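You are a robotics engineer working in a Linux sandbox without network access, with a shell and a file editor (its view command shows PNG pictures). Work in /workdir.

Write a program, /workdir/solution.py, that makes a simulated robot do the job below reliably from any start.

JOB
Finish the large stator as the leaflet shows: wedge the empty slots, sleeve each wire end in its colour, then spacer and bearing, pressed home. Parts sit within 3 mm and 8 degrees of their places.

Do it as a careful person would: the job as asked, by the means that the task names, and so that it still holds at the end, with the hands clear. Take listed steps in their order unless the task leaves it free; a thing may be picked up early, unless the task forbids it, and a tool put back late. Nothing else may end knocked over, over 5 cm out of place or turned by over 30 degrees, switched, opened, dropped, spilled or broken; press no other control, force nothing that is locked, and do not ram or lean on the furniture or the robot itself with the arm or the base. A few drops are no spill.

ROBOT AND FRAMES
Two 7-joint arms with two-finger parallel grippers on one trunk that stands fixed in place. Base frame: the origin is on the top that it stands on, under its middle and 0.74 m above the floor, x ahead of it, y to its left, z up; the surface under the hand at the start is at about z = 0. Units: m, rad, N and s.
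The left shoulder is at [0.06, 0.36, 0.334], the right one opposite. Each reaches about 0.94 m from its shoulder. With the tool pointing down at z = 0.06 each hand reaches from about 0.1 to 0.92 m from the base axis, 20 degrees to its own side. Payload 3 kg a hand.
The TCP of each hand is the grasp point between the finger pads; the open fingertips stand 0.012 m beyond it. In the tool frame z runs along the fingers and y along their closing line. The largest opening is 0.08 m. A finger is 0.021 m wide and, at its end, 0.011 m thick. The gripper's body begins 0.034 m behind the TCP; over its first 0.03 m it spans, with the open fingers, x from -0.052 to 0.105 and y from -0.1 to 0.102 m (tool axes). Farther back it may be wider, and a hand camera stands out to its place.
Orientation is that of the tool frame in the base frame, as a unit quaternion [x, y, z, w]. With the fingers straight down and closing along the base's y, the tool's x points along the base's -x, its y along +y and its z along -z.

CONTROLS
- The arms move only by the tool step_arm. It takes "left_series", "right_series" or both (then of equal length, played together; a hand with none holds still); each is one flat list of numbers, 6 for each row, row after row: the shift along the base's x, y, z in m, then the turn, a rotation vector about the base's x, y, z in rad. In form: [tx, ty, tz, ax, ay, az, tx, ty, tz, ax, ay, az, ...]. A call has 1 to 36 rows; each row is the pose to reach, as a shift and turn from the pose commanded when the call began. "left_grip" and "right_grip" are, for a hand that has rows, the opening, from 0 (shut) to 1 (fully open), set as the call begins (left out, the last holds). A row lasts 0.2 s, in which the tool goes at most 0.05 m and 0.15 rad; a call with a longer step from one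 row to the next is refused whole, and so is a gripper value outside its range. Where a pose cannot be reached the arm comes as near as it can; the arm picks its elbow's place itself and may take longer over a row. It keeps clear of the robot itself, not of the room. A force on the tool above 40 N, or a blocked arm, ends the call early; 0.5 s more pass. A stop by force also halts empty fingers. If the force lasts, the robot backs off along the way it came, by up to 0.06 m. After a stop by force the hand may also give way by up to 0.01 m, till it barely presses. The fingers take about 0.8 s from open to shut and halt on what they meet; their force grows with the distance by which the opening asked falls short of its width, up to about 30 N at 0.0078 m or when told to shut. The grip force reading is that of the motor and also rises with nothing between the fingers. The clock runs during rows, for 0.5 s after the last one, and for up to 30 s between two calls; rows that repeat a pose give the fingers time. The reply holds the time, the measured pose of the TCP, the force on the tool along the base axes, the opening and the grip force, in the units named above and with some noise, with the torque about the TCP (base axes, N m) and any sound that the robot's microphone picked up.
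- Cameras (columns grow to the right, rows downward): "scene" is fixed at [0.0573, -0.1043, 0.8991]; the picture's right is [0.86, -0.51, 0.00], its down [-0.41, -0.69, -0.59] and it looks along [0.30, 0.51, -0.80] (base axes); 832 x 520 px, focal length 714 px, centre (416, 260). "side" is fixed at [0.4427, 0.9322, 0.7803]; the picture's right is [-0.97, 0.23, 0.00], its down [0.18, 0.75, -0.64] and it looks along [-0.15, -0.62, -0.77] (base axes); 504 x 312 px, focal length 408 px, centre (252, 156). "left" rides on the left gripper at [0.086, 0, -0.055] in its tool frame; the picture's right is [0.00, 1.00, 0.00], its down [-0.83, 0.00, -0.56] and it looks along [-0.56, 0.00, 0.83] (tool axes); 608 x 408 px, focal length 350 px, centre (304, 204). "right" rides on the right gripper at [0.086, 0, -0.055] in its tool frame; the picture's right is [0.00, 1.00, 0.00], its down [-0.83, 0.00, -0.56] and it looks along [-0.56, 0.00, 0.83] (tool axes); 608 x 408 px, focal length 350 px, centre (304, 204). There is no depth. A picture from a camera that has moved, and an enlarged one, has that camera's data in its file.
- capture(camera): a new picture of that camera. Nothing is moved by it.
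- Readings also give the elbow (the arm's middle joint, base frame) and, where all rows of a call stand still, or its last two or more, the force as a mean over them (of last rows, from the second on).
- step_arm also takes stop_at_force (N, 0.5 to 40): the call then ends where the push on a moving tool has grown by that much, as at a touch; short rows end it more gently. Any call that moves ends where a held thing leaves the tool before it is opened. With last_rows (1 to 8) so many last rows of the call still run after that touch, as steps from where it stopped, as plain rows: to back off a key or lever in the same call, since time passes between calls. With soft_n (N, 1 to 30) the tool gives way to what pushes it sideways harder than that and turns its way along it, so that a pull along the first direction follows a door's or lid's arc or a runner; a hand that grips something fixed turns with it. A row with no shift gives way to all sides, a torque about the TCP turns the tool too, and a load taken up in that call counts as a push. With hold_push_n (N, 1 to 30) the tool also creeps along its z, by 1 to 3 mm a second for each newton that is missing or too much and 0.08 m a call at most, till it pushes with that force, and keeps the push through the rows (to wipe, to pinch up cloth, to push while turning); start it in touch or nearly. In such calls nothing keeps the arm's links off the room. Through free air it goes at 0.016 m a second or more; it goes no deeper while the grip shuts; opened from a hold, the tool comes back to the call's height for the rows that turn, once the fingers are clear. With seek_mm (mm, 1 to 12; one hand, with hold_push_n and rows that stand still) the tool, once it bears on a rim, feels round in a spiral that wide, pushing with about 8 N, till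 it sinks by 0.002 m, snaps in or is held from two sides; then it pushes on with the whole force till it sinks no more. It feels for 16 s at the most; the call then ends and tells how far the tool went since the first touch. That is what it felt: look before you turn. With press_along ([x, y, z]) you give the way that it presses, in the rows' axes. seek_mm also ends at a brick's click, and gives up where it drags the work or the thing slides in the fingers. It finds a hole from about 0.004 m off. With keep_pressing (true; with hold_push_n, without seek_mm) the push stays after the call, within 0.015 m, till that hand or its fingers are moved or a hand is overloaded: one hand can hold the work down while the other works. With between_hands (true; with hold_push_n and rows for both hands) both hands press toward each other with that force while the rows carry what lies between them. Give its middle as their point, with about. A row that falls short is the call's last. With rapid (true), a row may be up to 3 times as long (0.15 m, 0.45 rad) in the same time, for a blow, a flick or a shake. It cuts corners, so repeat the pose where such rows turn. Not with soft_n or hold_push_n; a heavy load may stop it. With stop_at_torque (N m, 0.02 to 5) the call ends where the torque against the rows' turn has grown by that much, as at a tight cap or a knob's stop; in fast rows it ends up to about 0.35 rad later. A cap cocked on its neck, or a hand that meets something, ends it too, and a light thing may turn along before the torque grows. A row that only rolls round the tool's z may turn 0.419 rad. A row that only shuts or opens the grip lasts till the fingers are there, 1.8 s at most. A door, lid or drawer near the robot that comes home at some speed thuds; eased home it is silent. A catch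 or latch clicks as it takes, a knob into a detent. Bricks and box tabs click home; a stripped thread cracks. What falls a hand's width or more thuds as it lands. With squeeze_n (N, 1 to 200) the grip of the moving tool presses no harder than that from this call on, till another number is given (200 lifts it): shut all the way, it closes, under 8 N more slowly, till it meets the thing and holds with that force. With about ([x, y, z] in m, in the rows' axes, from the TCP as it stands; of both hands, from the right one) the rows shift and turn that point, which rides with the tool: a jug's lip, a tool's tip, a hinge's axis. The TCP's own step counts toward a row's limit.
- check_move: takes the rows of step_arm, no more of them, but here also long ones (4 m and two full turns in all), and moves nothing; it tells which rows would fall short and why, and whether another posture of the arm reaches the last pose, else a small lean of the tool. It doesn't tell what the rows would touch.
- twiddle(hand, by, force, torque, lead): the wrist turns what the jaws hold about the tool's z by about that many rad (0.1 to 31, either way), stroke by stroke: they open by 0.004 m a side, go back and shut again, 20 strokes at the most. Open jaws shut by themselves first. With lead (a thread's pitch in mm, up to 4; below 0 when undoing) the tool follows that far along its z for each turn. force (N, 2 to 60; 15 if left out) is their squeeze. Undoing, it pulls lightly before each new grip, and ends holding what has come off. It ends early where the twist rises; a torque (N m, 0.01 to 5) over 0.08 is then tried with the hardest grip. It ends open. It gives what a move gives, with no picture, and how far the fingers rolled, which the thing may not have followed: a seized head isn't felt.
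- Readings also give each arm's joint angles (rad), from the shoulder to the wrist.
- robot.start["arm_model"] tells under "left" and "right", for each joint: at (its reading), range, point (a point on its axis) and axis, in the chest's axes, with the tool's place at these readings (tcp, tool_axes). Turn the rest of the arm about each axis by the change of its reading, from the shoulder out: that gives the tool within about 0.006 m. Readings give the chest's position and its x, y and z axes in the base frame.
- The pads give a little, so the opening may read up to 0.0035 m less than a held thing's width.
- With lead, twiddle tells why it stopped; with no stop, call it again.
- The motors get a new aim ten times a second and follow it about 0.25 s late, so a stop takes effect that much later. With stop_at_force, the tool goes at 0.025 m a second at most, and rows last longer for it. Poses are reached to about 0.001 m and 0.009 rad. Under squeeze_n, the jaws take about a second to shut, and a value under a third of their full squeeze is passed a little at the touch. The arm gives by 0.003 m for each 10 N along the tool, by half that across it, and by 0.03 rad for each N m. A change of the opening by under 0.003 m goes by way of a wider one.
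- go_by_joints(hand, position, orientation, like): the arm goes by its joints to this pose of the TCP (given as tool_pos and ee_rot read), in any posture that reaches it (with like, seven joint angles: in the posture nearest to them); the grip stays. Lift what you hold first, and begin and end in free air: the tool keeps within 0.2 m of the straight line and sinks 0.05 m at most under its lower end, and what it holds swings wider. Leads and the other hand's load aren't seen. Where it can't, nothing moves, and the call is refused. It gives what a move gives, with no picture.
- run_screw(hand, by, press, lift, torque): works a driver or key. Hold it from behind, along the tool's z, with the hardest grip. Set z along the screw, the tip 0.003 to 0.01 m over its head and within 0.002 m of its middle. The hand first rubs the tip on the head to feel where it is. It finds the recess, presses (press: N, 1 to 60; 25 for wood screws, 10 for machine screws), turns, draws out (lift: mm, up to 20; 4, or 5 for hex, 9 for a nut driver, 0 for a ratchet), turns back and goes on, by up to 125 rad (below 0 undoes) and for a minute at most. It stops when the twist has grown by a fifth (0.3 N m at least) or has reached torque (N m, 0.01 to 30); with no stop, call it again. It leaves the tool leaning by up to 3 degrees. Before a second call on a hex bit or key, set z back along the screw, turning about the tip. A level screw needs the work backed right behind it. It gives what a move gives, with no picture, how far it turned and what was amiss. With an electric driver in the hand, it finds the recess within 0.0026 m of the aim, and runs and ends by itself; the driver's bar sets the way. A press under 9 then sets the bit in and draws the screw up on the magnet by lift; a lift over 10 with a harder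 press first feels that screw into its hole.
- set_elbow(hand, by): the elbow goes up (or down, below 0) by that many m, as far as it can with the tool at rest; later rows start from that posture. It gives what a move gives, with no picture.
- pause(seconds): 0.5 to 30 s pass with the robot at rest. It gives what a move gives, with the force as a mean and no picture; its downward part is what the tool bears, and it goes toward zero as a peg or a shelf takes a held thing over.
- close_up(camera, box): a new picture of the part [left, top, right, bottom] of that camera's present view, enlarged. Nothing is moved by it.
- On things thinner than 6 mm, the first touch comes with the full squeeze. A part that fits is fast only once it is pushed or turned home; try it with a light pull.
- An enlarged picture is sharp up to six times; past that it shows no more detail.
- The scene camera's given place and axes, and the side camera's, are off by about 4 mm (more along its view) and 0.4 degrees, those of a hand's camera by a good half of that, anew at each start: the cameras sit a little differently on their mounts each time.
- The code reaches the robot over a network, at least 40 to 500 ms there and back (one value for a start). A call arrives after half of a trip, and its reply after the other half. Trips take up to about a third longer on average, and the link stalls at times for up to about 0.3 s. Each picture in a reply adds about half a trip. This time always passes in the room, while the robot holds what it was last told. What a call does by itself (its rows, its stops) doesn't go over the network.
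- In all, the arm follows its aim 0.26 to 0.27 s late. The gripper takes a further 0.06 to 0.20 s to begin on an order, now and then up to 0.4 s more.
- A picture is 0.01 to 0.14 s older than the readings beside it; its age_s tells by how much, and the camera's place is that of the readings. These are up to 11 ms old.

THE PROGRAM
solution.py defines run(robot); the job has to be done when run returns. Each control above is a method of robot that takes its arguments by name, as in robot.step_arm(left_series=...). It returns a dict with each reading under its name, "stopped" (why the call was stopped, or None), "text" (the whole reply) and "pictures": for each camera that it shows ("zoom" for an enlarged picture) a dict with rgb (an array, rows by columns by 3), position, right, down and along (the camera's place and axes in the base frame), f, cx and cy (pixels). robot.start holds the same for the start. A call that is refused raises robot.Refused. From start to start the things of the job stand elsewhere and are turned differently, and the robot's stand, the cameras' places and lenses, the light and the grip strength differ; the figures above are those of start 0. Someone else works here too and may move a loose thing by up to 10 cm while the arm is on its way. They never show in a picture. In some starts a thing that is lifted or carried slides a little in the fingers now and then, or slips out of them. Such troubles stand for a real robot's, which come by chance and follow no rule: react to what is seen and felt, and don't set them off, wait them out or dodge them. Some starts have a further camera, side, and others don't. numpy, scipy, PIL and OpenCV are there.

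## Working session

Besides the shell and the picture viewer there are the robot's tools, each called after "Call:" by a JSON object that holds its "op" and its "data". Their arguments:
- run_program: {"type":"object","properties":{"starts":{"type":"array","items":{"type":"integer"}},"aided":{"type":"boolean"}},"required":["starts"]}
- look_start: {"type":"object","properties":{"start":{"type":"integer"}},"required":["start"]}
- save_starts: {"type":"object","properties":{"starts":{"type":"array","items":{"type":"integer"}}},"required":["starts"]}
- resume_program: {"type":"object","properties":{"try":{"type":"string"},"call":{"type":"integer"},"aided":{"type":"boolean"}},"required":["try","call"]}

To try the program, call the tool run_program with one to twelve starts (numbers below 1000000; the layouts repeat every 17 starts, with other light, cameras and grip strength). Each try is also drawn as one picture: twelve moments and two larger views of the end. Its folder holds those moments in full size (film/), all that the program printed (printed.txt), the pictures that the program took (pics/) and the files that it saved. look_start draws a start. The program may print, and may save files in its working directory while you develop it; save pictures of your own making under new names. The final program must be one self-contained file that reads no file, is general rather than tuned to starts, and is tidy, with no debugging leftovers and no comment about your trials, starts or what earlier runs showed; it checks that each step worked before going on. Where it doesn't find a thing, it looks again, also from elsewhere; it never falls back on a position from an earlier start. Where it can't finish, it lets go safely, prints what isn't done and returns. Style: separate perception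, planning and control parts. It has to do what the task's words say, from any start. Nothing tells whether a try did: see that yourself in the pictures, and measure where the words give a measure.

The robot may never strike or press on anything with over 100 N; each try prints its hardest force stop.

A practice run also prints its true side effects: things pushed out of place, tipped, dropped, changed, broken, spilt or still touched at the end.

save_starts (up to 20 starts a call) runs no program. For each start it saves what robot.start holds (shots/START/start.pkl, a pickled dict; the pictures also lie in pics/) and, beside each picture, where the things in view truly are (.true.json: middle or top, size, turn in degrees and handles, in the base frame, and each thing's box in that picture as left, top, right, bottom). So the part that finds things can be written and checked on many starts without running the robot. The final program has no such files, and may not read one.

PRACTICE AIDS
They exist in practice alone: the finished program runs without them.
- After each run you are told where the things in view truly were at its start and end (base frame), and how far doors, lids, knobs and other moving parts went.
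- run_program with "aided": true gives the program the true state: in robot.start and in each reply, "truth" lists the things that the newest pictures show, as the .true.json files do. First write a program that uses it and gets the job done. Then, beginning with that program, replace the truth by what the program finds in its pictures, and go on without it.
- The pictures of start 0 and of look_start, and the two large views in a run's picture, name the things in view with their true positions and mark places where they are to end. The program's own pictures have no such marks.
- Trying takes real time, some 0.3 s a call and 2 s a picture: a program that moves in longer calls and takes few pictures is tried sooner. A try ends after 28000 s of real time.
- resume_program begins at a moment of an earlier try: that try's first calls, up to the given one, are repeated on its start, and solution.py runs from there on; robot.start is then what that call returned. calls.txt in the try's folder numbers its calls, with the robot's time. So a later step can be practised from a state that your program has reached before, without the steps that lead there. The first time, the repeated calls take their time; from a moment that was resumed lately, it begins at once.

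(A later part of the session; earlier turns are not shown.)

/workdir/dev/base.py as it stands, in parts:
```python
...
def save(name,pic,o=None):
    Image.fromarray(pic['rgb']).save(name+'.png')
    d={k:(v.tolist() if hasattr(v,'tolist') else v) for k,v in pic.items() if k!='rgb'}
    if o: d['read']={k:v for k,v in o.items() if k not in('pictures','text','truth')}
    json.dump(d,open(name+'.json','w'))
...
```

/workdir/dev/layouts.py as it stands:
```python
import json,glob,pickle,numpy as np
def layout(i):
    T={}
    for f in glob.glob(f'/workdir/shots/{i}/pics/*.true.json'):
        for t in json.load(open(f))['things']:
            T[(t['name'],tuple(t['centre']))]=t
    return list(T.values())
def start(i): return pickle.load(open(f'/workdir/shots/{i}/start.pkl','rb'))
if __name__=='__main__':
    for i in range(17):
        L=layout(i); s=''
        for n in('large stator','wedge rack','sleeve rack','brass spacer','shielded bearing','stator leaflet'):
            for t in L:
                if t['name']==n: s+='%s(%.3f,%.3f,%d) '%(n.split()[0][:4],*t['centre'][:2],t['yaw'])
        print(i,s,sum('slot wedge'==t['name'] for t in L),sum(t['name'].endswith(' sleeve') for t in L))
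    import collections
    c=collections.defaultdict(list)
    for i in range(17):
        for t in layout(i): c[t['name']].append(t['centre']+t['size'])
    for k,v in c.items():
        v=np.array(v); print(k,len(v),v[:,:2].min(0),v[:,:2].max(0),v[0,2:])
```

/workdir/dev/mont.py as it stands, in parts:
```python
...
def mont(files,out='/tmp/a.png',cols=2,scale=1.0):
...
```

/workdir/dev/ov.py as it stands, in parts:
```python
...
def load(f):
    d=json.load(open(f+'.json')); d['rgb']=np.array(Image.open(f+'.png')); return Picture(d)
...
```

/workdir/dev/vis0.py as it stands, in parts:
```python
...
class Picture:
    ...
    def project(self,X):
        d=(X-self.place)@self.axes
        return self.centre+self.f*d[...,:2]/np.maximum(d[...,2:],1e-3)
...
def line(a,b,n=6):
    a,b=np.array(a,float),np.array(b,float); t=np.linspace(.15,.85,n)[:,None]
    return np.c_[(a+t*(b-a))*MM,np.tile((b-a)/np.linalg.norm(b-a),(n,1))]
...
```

Call:
{"op": "run_program", "data": {"starts": [0,1,2,3,4,5,6,7,8]}}

```text
start 0: the program ran to its end; ended at 15 s after 15 calls; force stops 0; side effects: none; picture: runs/011_start0/film.png
truly, at the start (base frame, m): red sleeve middle [0.407, 0.211, 0.03], turned -78.0 degrees; yellow sleeve middle [0.424, 0.133, 0.03], turned -78.0 degrees; blue sleeve middle [0.398, 0.25, 0.03], turned -78.0 degrees; black sleeve middle [0.415, 0.172, 0.03], turned -78.0 degrees; slot wedge middle [0.414, 0.618, 0.02], turned -110.0 degrees; slot wedge middle [0.4, 0.581, 0.02], turned -110.0 degrees; slot wedge middle [0.386, 0.543, 0.02], turned -110.0 degrees; slot wedge middle [0.373, 0.506, 0.02], turned -110.0 degrees; brass spacer middle [0.215, 0.593, 0.006], turned 100.0 degrees; shielded bearing middle [0.463,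 0.315, 0.005], turned -26.0 degrees; large stator middle [0.36, 0.37, 0.061], turned -90.0 degrees; wedge rack middle [0.393, 0.562, 0.008], turned -110.0 degrees; upper motor cover middle [0.415, -0.055, 0.021], turned -70.0 degrees; cover screw middle [0.505, -0.235, 0.041], turned -90.0 degrees; stator leaflet middle [0.641, 0.367, 0.133], turned -89.0 degrees; ceiling fan motor leaflet middle [0.637, -0.28, 0.133], turned -90.0 degrees
truly, at the end (base frame, m): red sleeve middle [0.407, 0.211, 0.03], turned -78.0 degrees; yellow sleeve middle [0.424, 0.133, 0.03], turned -78.0 degrees; blue sleeve middle [0.398, 0.25, 0.03], turned -78.0 degrees; black sleeve middle [0.415, 0.172, 0.03], turned -78.0 degrees; slot wedge middle [0.414, 0.618, 0.02], turned -110.0 degrees; slot wedge middle [0.4, 0.581, 0.02], turned -110.0 degrees; slot wedge middle [0.386, 0.543, 0.02], turned -110.0 degrees; slot wedge middle [0.373, 0.506, 0.02], turned -110.0 degrees; brass spacer middle [0.215, 0.593, 0.006], turned 100.0 degrees; shielded bearing middle [0.463, 0.315, 0.005], turned -26.0 degrees; yellow screwdriver middle [0.505, -0.332, 0.083], turned -90.0 degrees; large stator middle [0.36, 0.37, 0.061], turned -90.0 degrees; wedge rack middle [0.393, 0.562, 0.008], turned -110.0 degrees; wound stator middle [0.45, -0.49, 0.061], turned -90.0 degrees; lower motor cover middle [0.36, -0.28, 0.018], turned -90.0 degrees; cover screw middle [0.505, -0.295, 0.041], turned -90.0 degrees

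start 1: the program ran to its end; ended at 17 s after 15 calls; force stops 0; side effects: none; picture: runs/011_start1/film.png
truly, at the start (base frame, m): red sleeve middle [0.43, 0.293, 0.03], turned -106.0 degrees; yellow sleeve middle [0.408, 0.216, 0.03], turned -106.0 degrees; blue sleeve middle [0.442, 0.331, 0.03], turned -106.0 degrees; black sleeve middle [0.419, 0.254, 0.03], turned -106.0 degrees; slot wedge middle [0.154, 0.647, 0.02], turned -56.0 degrees; slot wedge middle [0.176, 0.613, 0.02], turned -56.0 degrees; slot wedge middle [0.198, 0.58, 0.02], turned -56.0 degrees; slot wedge middle [0.22, 0.547, 0.02], turned -56.0 degrees; brass spacer middle [0.419, 0.579, 0.006], turned -38.0 degrees; shielded bearing middle [0.267, 0.333, 0.005], turned 28.0 degrees; ceiling fan motor leaflet middle [0.637, -0.18, 0.133], turned -90.0 degrees; cover screw middle [0.505, -0.135, 0.041], turned -90.0 degrees; upper motor cover middle [0.415, 0.045, 0.021], turned -70.0 degrees; yellow screwdriver middle [0.505, -0.232, 0.083], turned -90.0 degrees; cover screw middle [0.505, -0.165, 0.041], turned -90.0 degrees; cover screw middle [0.505, -0.195, 0.041], turned -90.0 degrees
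truly, at the end (base frame, m): red sleeve middle [0.43, 0.293, 0.03], turned -106.0 degrees; yellow sleeve middle [0.408, 0.216, 0.03], turned -106.0 degrees; blue sleeve middle [0.442, 0.331, 0.03], turned -106.0 degrees; black sleeve middle [0.419, 0.254, 0.03], turned -106.0 degrees; slot wedge middle [0.154, 0.647, 0.02], turned -56.0 degrees; slot wedge middle [0.176, 0.613, 0.02], turned -56.0 degrees; slot wedge middle [0.198, 0.58, 0.02], turned -56.0 degrees; slot wedge middle [0.22, 0.547, 0.02], turned -56.0 degrees; brass spacer middle [0.419, 0.579, 0.006], turned -38.0 degrees; shielded bearing middle [0.267, 0.333, 0.005], turned 28.0 degrees; large stator middle [0.36, 0.47, 0.061], turned -90.0 degrees; yellow screwdriver middle [0.505, -0.232, 0.083], turned -90.0 degrees; wound stator middle [0.45, -0.39, 0.061], turned -90.0 degrees; stator leaflet middle [0.598, 0.408, 0.133], turned -88.0 degrees; rotor ring middle [0.29, -0.39, 0.009], turned -90.0 degrees; stator block middle [0.45, -0.39, 0.008], turned -90.0 degrees

start 2: the program ran to its end; ended at 15 s after 15 calls; force stops 0; side effects: none; picture: runs/011_start2/film.png
truly, at the start (base frame, m): red sleeve middle [0.386, 0.192, 0.03], turned -102.0 degrees; yellow sleeve middle [0.37, 0.113, 0.03], turned -102.0 degrees; blue sleeve middle [0.394, 0.231, 0.03], turned -102.0 degrees; black sleeve middle [0.378, 0.152, 0.03], turned -102.0 degrees; slot wedge middle [0.286, 0.617, 0.02], turned -80.0 degrees; slot wedge middle [0.293, 0.577, 0.02], turned -80.0 degrees; slot wedge middle [0.3, 0.538, 0.02], turned -80.0 degrees; slot wedge middle [0.307, 0.499, 0.02], turned -80.0 degrees; brass spacer middle [0.449, 0.543, 0.006], turned -64.0 degrees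; shielded bearing middle [0.297, 0.165, 0.005], turned -20.0 degrees; large stator middle [0.36, 0.37, 0.061], turned -90.0 degrees; upper motor cover middle [0.415, -0.055, 0.021], turned -70.0 degrees; sleeve rack middle [0.382, 0.172, 0.014], turned -102.0 degrees; stator leaflet middle [0.611, 0.42, 0.133], turned -86.0 degrees; wedge rack middle [0.297, 0.558, 0.008], turned -80.0 degrees; ceiling fan motor leaflet middle [0.637, -0.28, 0.133], turned -90.0 degrees
truly, at the end (base frame, m): red sleeve middle [0.386, 0.192, 0.03], turned -102.0 degrees; yellow sleeve middle [0.37, 0.113, 0.03], turned -102.0 degrees; blue sleeve middle [0.394, 0.231, 0.03], turned -102.0 degrees; black sleeve middle [0.378, 0.152, 0.03], turned -102.0 degrees; slot wedge middle [0.286, 0.617, 0.02], turned -80.0 degrees; slot wedge middle [0.293, 0.577, 0.02], turned -80.0 degrees; slot wedge middle [0.3, 0.538, 0.02], turned -80.0 degrees; slot wedge middle [0.307, 0.499, 0.02], turned -80.0 degrees; brass spacer middle [0.449, 0.543, 0.006], turned -64.0 degrees; shielded bearing middle [0.297, 0.165, 0.005], turned -20.0 degrees; yellow screwdriver middle [0.505, -0.332, 0.083], turned -90.0 degrees; large stator middle [0.36, 0.37, 0.061], turned -90.0 degrees; wedge rack middle [0.297, 0.558, 0.008], turned -80.0 degrees; stator leaflet middle [0.611, 0.42, 0.133], turned -86.0 degrees; wound stator middle [0.45, -0.49, 0.061], turned -90.0 degrees; lower motor cover middle [0.36, -0.28, 0.018], turned -90.0 degrees

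start 3: the program ran to its end; ended at 21 s after 15 calls; force stops 0; side effects: none; picture: runs/011_start3/film.png
truly, at the start (base frame, m): red sleeve middle [0.155, 0.009, 0.03], turned -55.0 degrees; yellow sleeve middle [0.2, -0.056, 0.03], turned -55.0 degrees; blue sleeve middle [0.132, 0.042, 0.03], turned -55.0 degrees; black sleeve middle [0.178, -0.024, 0.03], turned -55.0 degrees; slot wedge middle [0.187, 0.283, 0.02], turned -86.0 degrees; slot wedge middle [0.19, 0.243, 0.02], turned -86.0 degrees; slot wedge middle [0.193, 0.203, 0.02], turned -86.0 degrees; slot wedge middle [0.196, 0.163, 0.02], turned -86.0 degrees; brass spacer middle [0.396, 0.227, 0.006], turned -20.0 degrees; shielded bearing middle [0.344, -0.072, 0.005], turned -5.0 degrees; stator leaflet middle [0.579, 0.084, 0.133], turned -88.0 degrees; large stator middle [0.31, 0.12, 0.061], turned -90.0 degrees; folded blue shorts middle [0.28, 0.633, 0.024], turned -89.0 degrees; folded grey shorts middle [0.274, 0.624, 0.008], turned -91.0 degrees
truly, at the end (base frame, m): yellow sleeve middle [0.2, -0.056, 0.03], turned -55.0 degrees; slot wedge middle [0.187, 0.283, 0.02], turned -86.0 degrees; slot wedge middle [0.19, 0.243, 0.02], turned -86.0 degrees; brass spacer middle [0.396, 0.227, 0.006], turned -20.0 degrees; shielded bearing middle [0.344, -0.072, 0.005], turned -5.0 degrees; yellow screwdriver middle [0.455, -0.582, 0.083], turned -90.0 degrees; cover screw middle [0.455, -0.485, 0.041], turned -90.0 degrees; cover screw middle [0.455, -0.515, 0.041], turned -90.0 degrees; cover screw middle [0.455, -0.545, 0.041], turned -90.0 degrees; upper motor cover middle [0.365, -0.305, 0.021], turned -70.0 degrees; lower motor cover middle [0.31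, -0.53, 0.018], turned -90.0 degrees; folded blue shorts middle [0.28, 0.633, 0.024], turned -89.0 degrees; ceiling fan motor leaflet middle [0.587, -0.53, 0.133], turned -90.0 degrees; folded grey shorts middle [0.274, 0.624, 0.008], turned -91.0 degrees

start 4: the program ran to its end; ended at 21 s after 15 calls; force stops 0; side effects: none; picture: runs/011_start4/film.png
truly, at the start (base frame, m): red sleeve middle [0.232, 0.312, 0.03], turned -100.0 degrees; yellow sleeve middle [0.218, 0.233, 0.03], turned -100.0 degrees; blue sleeve middle [0.239, 0.351, 0.03], turned -100.0 degrees; black sleeve middle [0.225, 0.273, 0.03], turned -100.0 degrees; slot wedge middle [0.208, 0.633, 0.02], turned -60.0 degrees; slot wedge middle [0.228, 0.599, 0.02], turned -60.0 degrees; slot wedge middle [0.248, 0.564, 0.02], turned -60.0 degrees; slot wedge middle [0.268, 0.529, 0.02], turned -60.0 degrees; brass spacer middle [0.459, 0.452, 0.006], turned -109.0 degrees; shielded bearing middle [0.446, 0.261, 0.005], turned 62.0 degrees; large stator middle [0.36, 0.37, 0.061], turned -90.0 degrees; sleeve rack middle [0.228, 0.292, 0.014], turned -100.0 degrees; wedge rack middle [0.238, 0.581, 0.008], turned -60.0 degrees; stator leaflet middle [0.634, 0.37, 0.133], turned -90.0 degrees; upper motor cover middle [0.415, -0.055, 0.021], turned -70.0 degrees
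truly, at the end (base frame, m): red sleeve middle [0.232, 0.312, 0.03], turned -100.0 degrees; yellow sleeve middle [0.218, 0.233, 0.03], turned -100.0 degrees; blue sleeve middle [0.239, 0.351, 0.03], turned -100.0 degrees; black sleeve middle [0.225, 0.273, 0.03], turned -100.0 degrees; slot wedge middle [0.208, 0.633, 0.02], turned -60.0 degrees; slot wedge middle [0.228, 0.599, 0.02], turned -60.0 degrees; slot wedge middle [0.248, 0.564, 0.02], turned -60.0 degrees; slot wedge middle [0.268, 0.529, 0.02], turned -60.0 degrees; brass spacer middle [0.459, 0.452, 0.006], turned -109.0 degrees; shielded bearing middle [0.446, 0.261, 0.005], turned 62.0 degrees; yellow screwdriver middle [0.505, -0.332, 0.083], turned -90.0 degrees; large stator middle [0.36, 0.37, 0.061], turned -90.0 degrees; wound stator middle [0.45, -0.49, 0.061], turned -90.0 degrees; lower motor cover middle [0.36, -0.28, 0.018], turned -90.0 degrees; cover screw middle [0.505, -0.295, 0.041], turned -90.0 degrees; wedge rack middle [0.238, 0.581, 0.008], turned -60.0 degrees

start 5: the program ran to its end; ended at 19 s after 15 calls; force stops 0; side effects: none; picture: runs/011_start5/film.png
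truly, at the start (base frame, m): red sleeve middle [0.444, -0.014, 0.03], turned -105.0 degrees; yellow sleeve middle [0.423, -0.091, 0.03], turned -105.0 degrees; blue sleeve middle [0.454, 0.025, 0.03], turned -105.0 degrees; black sleeve middle [0.434, -0.053, 0.03], turned -105.0 degrees; slot wedge middle [0.379, 0.416, 0.02], turned -119.0 degrees; slot wedge middle [0.36, 0.381, 0.02], turned -119.0 degrees; slot wedge middle [0.341, 0.346, 0.02], turned -119.0 degrees; slot wedge middle [0.321, 0.311, 0.02], turned -119.0 degrees; brass spacer middle [0.471, 0.256, 0.006], turned 6.0 degrees; shielded bearing middle [0.277, 0.049, 0.005], turned 122.0 degrees; stator leaflet middle [0.618, 0.196, 0.133], turned -91.0 degrees; folded blue shorts middle [0.33, 0.683, 0.024], turned -89.0 degrees; folded grey shorts middle [0.324, 0.674, 0.008], turned -91.0 degrees; large stator middle [0.36, 0.17, 0.061], turned -90.0 degrees; sleeve rack middle [0.439, -0.033, 0.014], turned -105.0 degrees; wedge rack middle [0.35, 0.363, 0.008], turned -119.0 degrees
truly, at the end (base frame, m): red sleeve middle [0.444, -0.014, 0.03], turned -105.0 degrees; yellow sleeve middle [0.423, -0.091, 0.03], turned -105.0 degrees; blue sleeve middle [0.454, 0.025, 0.03], turned -105.0 degrees; black sleeve middle [0.434, -0.053, 0.03], turned -105.0 degrees; slot wedge middle [0.379, 0.416, 0.02], turned -119.0 degrees; slot wedge middle [0.36, 0.381, 0.02], turned -119.0 degrees; slot wedge middle [0.341, 0.346, 0.02], turned -119.0 degrees; slot wedge middle [0.321, 0.311, 0.02], turned -119.0 degrees; brass spacer middle [0.471, 0.256, 0.006], turned 6.0 degrees; shielded bearing middle [0.277, 0.049, 0.005], turned 122.0 degrees; yellow screwdriver middle [0.505, -0.532,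 0.083], turned -90.0 degrees; wedge rack middle [0.35, 0.363, 0.008], turned -119.0 degrees; lower motor cover middle [0.36, -0.48, 0.018], turned -90.0 degrees; cover screw middle [0.505, -0.435, 0.041], turned -90.0 degrees; cover screw middle [0.505, -0.465, 0.041], turned -90.0 degrees; cover screw middle [0.505, -0.495, 0.041], turned -90.0 degrees

start 6: the program ran to its end; ended at 17 s after 15 calls; force stops 0; side effects: none; picture: runs/011_start6/film.png
truly, at the start (base frame, m): red sleeve middle [0.277, -0.061, 0.03], turned -100.0 degrees; yellow sleeve middle [0.263, -0.139, 0.03], turned -100.0 degrees; blue sleeve middle [0.284, -0.021, 0.03], turned -100.0 degrees; black sleeve middle [0.27, -0.1, 0.03], turned -100.0 degrees; slot wedge middle [0.346, 0.384, 0.02], turned -110.0 degrees; slot wedge middle [0.332, 0.346, 0.02], turned -110.0 degrees; slot wedge middle [0.318, 0.308, 0.02], turned -110.0 degrees; slot wedge middle [0.304, 0.271, 0.02], turned -110.0 degrees; brass spacer middle [0.415, 0.2, 0.006], turned -56.0 degrees; shielded bearing middle [0.396, -0.054, 0.005], turned -134.0 degrees; stator leaflet middle [0.564, 0.139, 0.133], turned -88.0 degrees; large stator middle [0.31, 0.12, 0.061], turned -90.0 degrees; wedge rack middle [0.325, 0.327, 0.008], turned -110.0 degrees; folded blue shorts middle [0.28, 0.633, 0.024], turned -89.0 degrees; sleeve rack middle [0.274, -0.08, 0.014], turned -100.0 degrees; folded grey shorts middle [0.274, 0.624, 0.008], turned -91.0 degrees
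truly, at the end (base frame, m): red sleeve middle [0.277, -0.061, 0.03], turned -100.0 degrees; blue sleeve middle [0.284, -0.021, 0.03], turned -100.0 degrees; slot wedge middle [0.346, 0.384, 0.02], turned -110.0 degrees; slot wedge middle [0.332, 0.346, 0.02], turned -110.0 degrees; slot wedge middle [0.318, 0.308, 0.02], turned -110.0 degrees; slot wedge middle [0.304, 0.271, 0.02], turned -110.0 degrees; brass spacer middle [0.415, 0.2, 0.006], turned -56.0 degrees; shielded bearing middle [0.396, -0.054, 0.005], turned -134.0 degrees; yellow screwdriver middle [0.455, -0.582, 0.083], turned -90.0 degrees; cover screw middle [0.455, -0.485, 0.041], turned -90.0 degrees; cover screw middle [0.455, -0.515, 0.041], turned -90.0 degrees; wedge rack middle [0.325, 0.327, 0.008], turned -110.0 degrees; cover screw middle [0.455, -0.545, 0.041], turned -90.0 degrees; upper motor cover middle [0.365, -0.305, 0.021], turned -70.0 degrees; lower motor cover middle [0.31, -0.53, 0.018], turned -90.0 degrees; folded blue shorts middle [0.28, 0.633, 0.024], turned -89.0 degrees

start 7: the program ran to its end; ended at 18 s after 15 calls; force stops 0; side effects: none; picture: runs/011_start7/film.png
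truly, at the start (base frame, m): red sleeve middle [0.141, 0.064, 0.03], turned -55.0 degrees; yellow sleeve middle [0.187, -0.001, 0.03], turned -55.0 degrees; blue sleeve middle [0.118, 0.097, 0.03], turned -55.0 degrees; black sleeve middle [0.164, 0.031, 0.03], turned -55.0 degrees; slot wedge middle [0.272, 0.431, 0.02], turned -82.0 degrees; slot wedge middle [0.277, 0.392, 0.02], turned -82.0 degrees; slot wedge middle [0.283, 0.352, 0.02], turned -82.0 degrees; slot wedge middle [0.288, 0.312, 0.02], turned -82.0 degrees; brass spacer middle [0.126, 0.256, 0.006], turned -32.0 degrees; shielded bearing middle [0.347, 0.344, 0.005], turned 73.0 degrees; stator leaflet middle [0.524, 0.142, 0.133], turned -88.0 degrees; wedge rack middle [0.28, 0.372, 0.008], turned -82.0 degrees; folded blue shorts middle [0.28, 0.683, 0.024], turned -89.0 degrees; large stator middle [0.31, 0.17, 0.061], turned -90.0 degrees; folded grey shorts middle [0.274, 0.674, 0.008], turned -91.0 degrees
truly, at the end (base frame, m): red sleeve middle [0.141, 0.064, 0.03], turned -55.0 degrees; yellow sleeve middle [0.187, -0.001, 0.03], turned -55.0 degrees; blue sleeve middle [0.118, 0.097, 0.03], turned -55.0 degrees; black sleeve middle [0.164, 0.031, 0.03], turned -55.0 degrees; slot wedge middle [0.272, 0.431, 0.02], turned -82.0 degrees; slot wedge middle [0.277, 0.392, 0.02], turned -82.0 degrees; slot wedge middle [0.283, 0.352, 0.02], turned -82.0 degrees; slot wedge middle [0.288, 0.312, 0.02], turned -82.0 degrees; brass spacer middle [0.126, 0.256, 0.006], turned -32.0 degrees; shielded bearing middle [0.347, 0.344, 0.005], turned 73.0 degrees; yellow screwdriver middle [0.455, -0.532, 0.083], turned -90.0 degrees; cover screw middle [0.455, -0.435, 0.041], turned -90.0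 degrees; cover screw middle [0.455, -0.465, 0.041], turned -90.0 degrees; wedge rack middle [0.28, 0.372, 0.008], turned -82.0 degrees; cover screw middle [0.455, -0.495, 0.041], turned -90.0 degrees; lower motor cover middle [0.31, -0.48, 0.018], turned -90.0 degrees

start 8: the program ran to its end; ended at 15 s after 15 calls; force stops 0; side effects: none; picture: runs/011_start8/film.png
truly, at the start (base frame, m): red sleeve middle [0.286, -0.002, 0.03], turned -84.0 degrees; yellow sleeve middle [0.294, -0.081, 0.03], turned -84.0 degrees; blue sleeve middle [0.282, 0.038, 0.03], turned -84.0 degrees; black sleeve middle [0.29, -0.041, 0.03], turned -84.0 degrees; slot wedge middle [0.304, 0.46, 0.02], turned -94.0 degrees; slot wedge middle [0.301, 0.42, 0.02], turned -94.0 degrees; slot wedge middle [0.299, 0.38, 0.02], turned -94.0 degrees; slot wedge middle [0.296, 0.34, 0.02], turned -94.0 degrees; brass spacer middle [0.353, 0.012, 0.006], turned 69.0 degrees; shielded bearing middle [0.469, 0.077, 0.005], turned -8.0 degrees; stator leaflet middle [0.636, 0.133, 0.133], turned -90.0 degrees; folded blue shorts middle [0.33, 0.683, 0.024], turned -89.0 degrees; folded grey shorts middle [0.324, 0.674, 0.008], turned -91.0 degrees; wedge rack middle [0.3, 0.4, 0.008], turned -94.0 degrees; large stator middle [0.36, 0.17, 0.061], turned -90.0 degrees; sleeve rack middle [0.288, -0.021, 0.014], turned -84.0 degrees
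truly, at the end (base frame, m): red sleeve middle [0.286, -0.002, 0.03], turned -84.0 degrees; yellow sleeve middle [0.294, -0.081, 0.03], turned -84.0 degrees; blue sleeve middle [0.282, 0.038, 0.03], turned -84.0 degrees; black sleeve middle [0.29, -0.041, 0.03], turned -84.0 degrees; slot wedge middle [0.304, 0.46, 0.02], turned -94.0 degrees; slot wedge middle [0.301, 0.42, 0.02], turned -94.0 degrees; slot wedge middle [0.299, 0.38, 0.02], turned -94.0 degrees; slot wedge middle [0.296, 0.34, 0.02], turned -94.0 degrees; brass spacer middle [0.353, 0.012, 0.006], turned 69.0 degrees; shielded bearing middle [0.469, 0.077, 0.005], turned -8.0 degrees; yellow screwdriver middle [0.505, -0.532, 0.083], turned -90.0 degrees; wedge rack middle [0.3, 0.4, 0.008], turned -94.0 degrees; lower motor cover middle [0.36, -0.48, 0.018], turned -90.0 degrees; cover screw middle [0.505, -0.435, 0.041], turned -90.0 degrees; cover screw middle [0.505, -0.465, 0.041], turned -90.0 degrees; cover screw middle [0.505, -0.495, 0.041], turned -90.0 degrees
```

```bash
cd /workdir; cat > dev/stitch.py <<'E'
import numpy as np,json,glob
from PIL import Image
def stitched(d,n):
    I=[np.array(Image.open(f'{d}/s{n}_{i}.png')) for i in range(4)]
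    j=json.load(open(f'{d}/s{n}_0.json')); j['rgb']=np.vstack([np.hstack(I[:2]),np.hstack(I[2:])]); return j
if __name__=='__main__':
    from mont import mont
    mont([stitched(f'runs/011_start{i}',0)['rgb'] for i in range(9)],'/tmp/a.png',3,.45)
    Image.fromarray(stitched('runs/011_start7',0)['rgb']).save('/tmp/b.png')
    for i in range(4): print({k:v for k,v in json.load(open(f'runs/011_start7/s0_{i}.json')).items()})
E
python3 dev/stitch.py; ls runs/011_start7/pics | head -20
```

```text
{'position': [0.3294, 0.25, 0.5488], 'right': [-0.002, 1.0, -0.0016], 'down': [1.0, 0.002, 0.0064], 'along': [0.0064, -0.0016, -1.0], 'f': 699.2, 'cx': 608.0, 'cy': 408.0, 'age_s': 0.081}
{'position': [0.3294, 0.25, 0.5488], 'right': [-0.0021, 1.0, -0.0016], 'down': [1.0, 0.0021, 0.0064], 'along': [0.0064, -0.0016, -1.0], 'f': 699.2, 'cx': 0.0, 'cy': 408.0, 'age_s': 0.083}
{'position': [0.3294, 0.25, 0.5488], 'right': [-0.0021, 1.0, -0.0016], 'down': [1.0, 0.0021, 0.0064], 'along': [0.0064, -0.0016, -1.0], 'f': 699.2, 'cx': 608.0, 'cy': 0.0, 'age_s': 0.101}
{'position': [0.3294, 0.25, 0.5488], 'right': [-0.0021, 1.0, -0.0016], 'down': [1.0, 0.0021, 0.0064], 'along': [0.0064, -0.0016, -1.0], 'f': 699.2, 'cx': 0.0, 'cy': 0.0, 'age_s': 0.092}
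000_left.json
000_left.png
000_right.json
000_right.png
000_scene.json
000_scene.png
000_side.json
000_side.png
007_zoom.json
007_zoom.png
008_zoom.json
008_zoom.png
009_zoom.json
009_zoom.png
010_zoom.json
010_zoom.png
014_zoom.json
014_zoom.png
015_zoom.json
015_zoom.png
```

View /tmp/a.png

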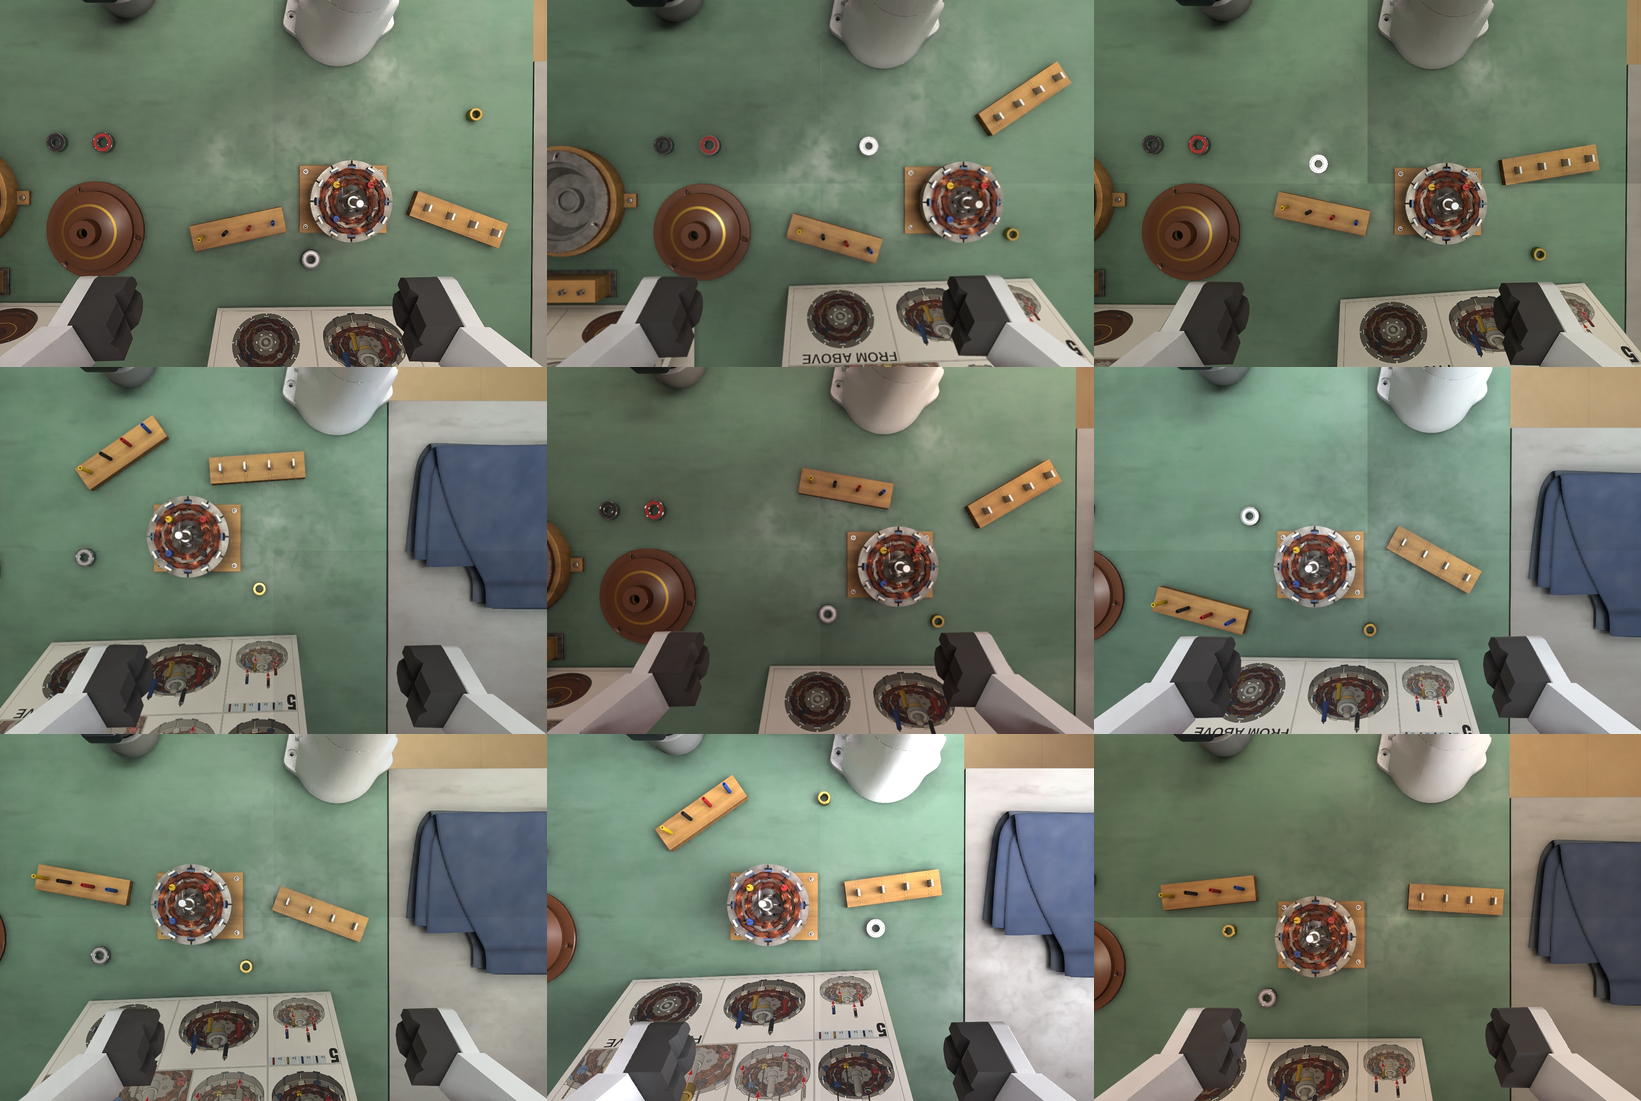

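View /tmp/b.png

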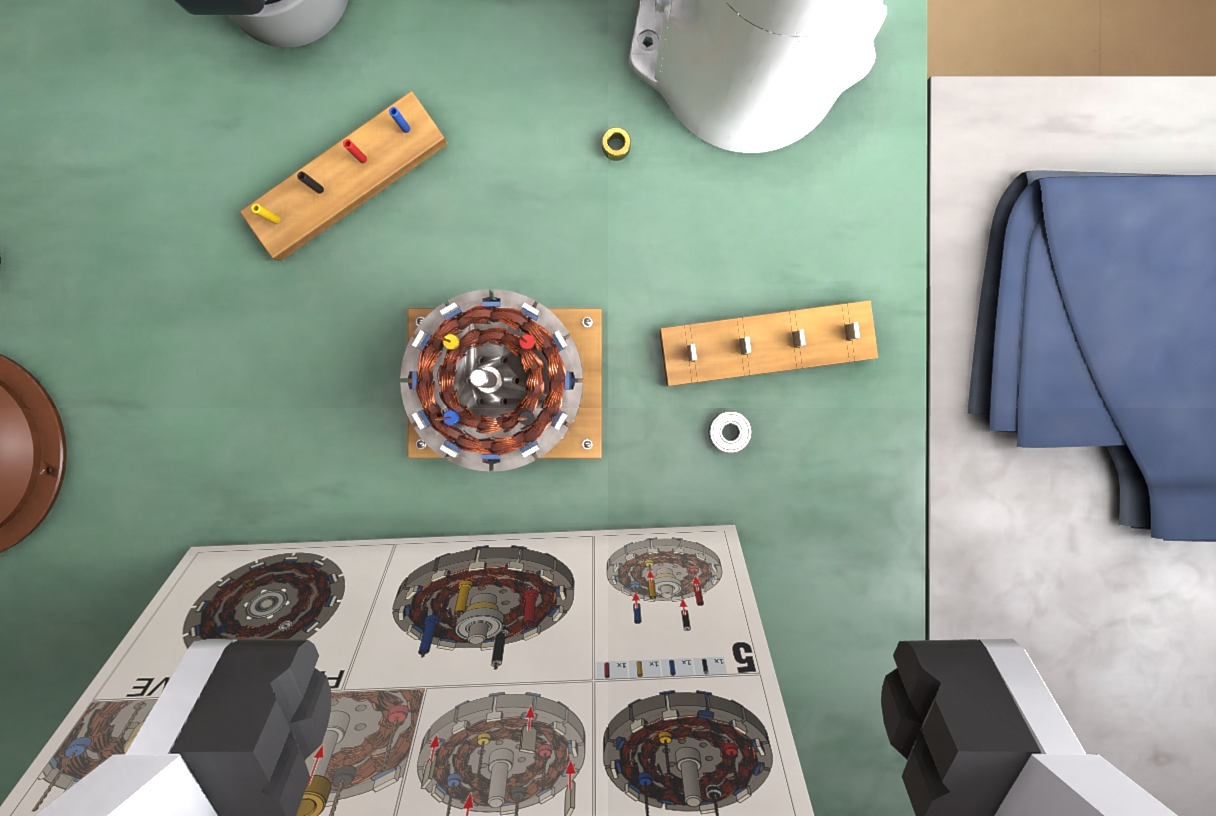

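```bash
cd /workdir
cat > dev/col.py <<'E'
import sys; sys.path.insert(0,'dev')
exec(open('dev/base.py').read()); exec(open('dev/vis0.py').read())
from stitch import *; from layouts import *; from mont import mont
np.set_printoptions(suppress=True,precision=2,linewidth=200)
crops=[]
for i in range(9):
    p=Picture(stitched(f'runs/011_start{i}',0)); L=np.log(p.smooth+4)
    F=np.dstack([L[...,0]-L[...,1],L[...,2]-L[...,1],L[...,1]])
    g=(F[...,0]<-0.1)&(F[...,1]<0.02); t=np.median(F[g],0)
    print(i,'table',t,'spread',np.percentile(F[g][:,:2]-t[:2],[2,98],axis=0).ravel())
    row=[]
    for n in('brass spacer','shielded bearing','red sleeve','yellow sleeve','blue sleeve','black sleeve','slot wedge'):
        th=[x for x in layout(i) if x['name']==n][0]; u=p.project(np.array(th['centre'])).round().astype(int)
        row.append(cv2.resize(p.rgb[u[1]-28:u[1]+28,u[0]-28:u[0]+28],None,fx=2,fy=2,interpolation=cv2.INTER_CUBIC))
    crops.append(np.vstack(row))
Image.fromarray(np.hstack(crops)).save('/tmp/a.png')
E
python3 dev/col.py
```

```text
0 table [-0.16 -0.19  4.83] spread [-0.03 -0.03  0.05  0.03]
1 table [-0.18 -0.19  4.76] spread [-0.04 -0.03  0.06  0.05]
2 table [-0.18 -0.22  4.78] spread [-0.04 -0.03  0.06  0.04]
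3 table [-0.21 -0.18  4.89] spread [-0.05 -0.03  0.08  0.05]
4 table [-0.13 -0.2   4.65] spread [-0.03 -0.03  0.03  0.03]
5 table [-0.22 -0.14  4.98] spread [-0.04 -0.03  0.06  0.04]
6 table [-0.22 -0.18  4.93] spread [-0.04 -0.03  0.07  0.06]
7 table [-0.21 -0.14  5.06] spread [-0.04 -0.03  0.08  0.05]
8 table [-0.13 -0.25  4.71] spread [-0.03 -0.02  0.02  0.04]
```

View /tmp/a.png

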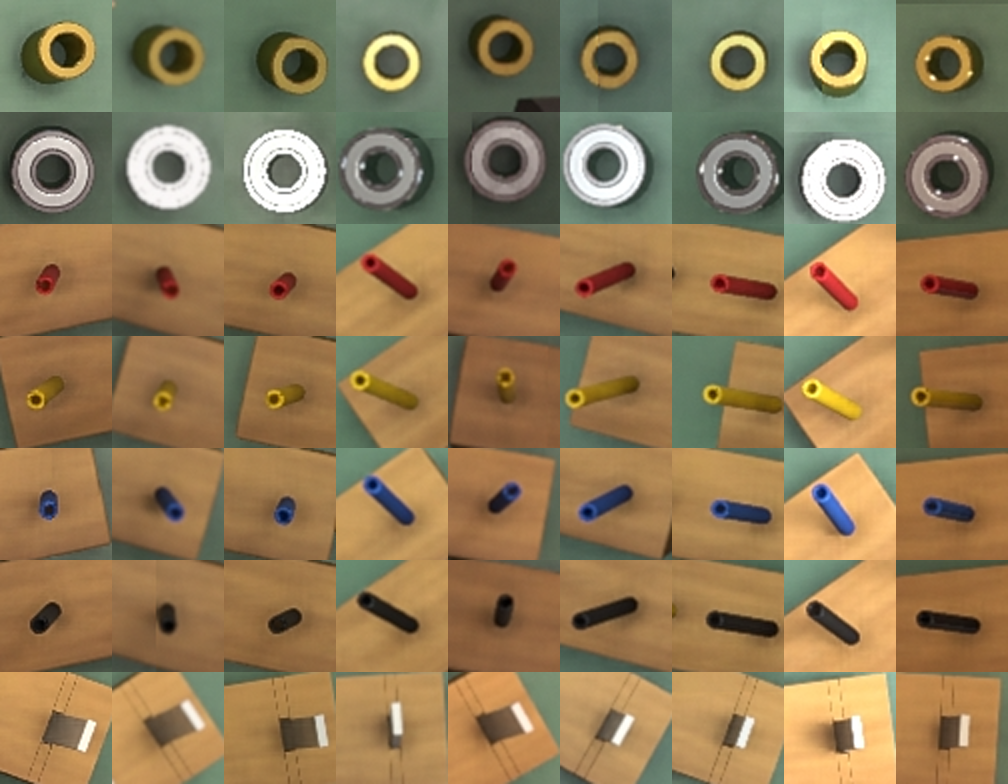

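```bash
cd /workdir; cat > dev/col2.py <<'E'
import sys; sys.path.insert(0,'dev')
exec(open('dev/base.py').read()); exec(open('dev/vis0.py').read())
from stitch import *; from layouts import *; from mont import mont
names=('brass spacer','shielded bearing','red sleeve','yellow sleeve','blue sleeve','black sleeve','slot wedge','large stator')
ims=[np.full((400,300,3),255,np.uint8) for n in names]
for im,n in zip(ims,names):
    for a in np.arange(-1,2.1,.5): cv2.line(im,(int(100+a*100),0),(int(100+a*100),400),(200,200,200) if a else (0,0,0))
    for a in np.arange(-3,2.1,.5): cv2.line(im,(0,int(120-a*100)),(300,int(120-a*100)),(200,200,200) if a else (0,0,0))
    cv2.putText(im,n,(5,390),0,.6,(0,0,0))
for i in range(9):
    p=Picture(stitched(f'runs/011_start{i}',0)); L=np.log(p.smooth+4)
    F=np.dstack([L[...,0]-L[...,1],L[...,2]-L[...,1]])
    g=(F[...,0]<-0.1)&(F[...,1]<0.02); t=np.median(F[g],0); F=F-t+[-.18,-.19]
    for im,n in zip(ims,names):
        th=[x for x in layout(i) if x['name']==n]
        if not th: continue
        u=p.project(np.array(th[0]['centre'])).round().astype(int); r=70 if 'stator' in n else 25
        sl=np.s_[u[1]-r:u[1]+r,u[0]-r:u[0]+r]; f=F[sl].reshape(-1,2); c=p.rgb[sl].reshape(-1,3)
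        im[np.clip(120-f[:,1]*100,0,399).astype(int),np.clip(100+f[:,0]*100,0,299).astype(int)]=np.minimum(c,220)
mont(ims,'/tmp/a.png',4,1.2)
E
python3 dev/col2.py
```

```text
(no output)
```

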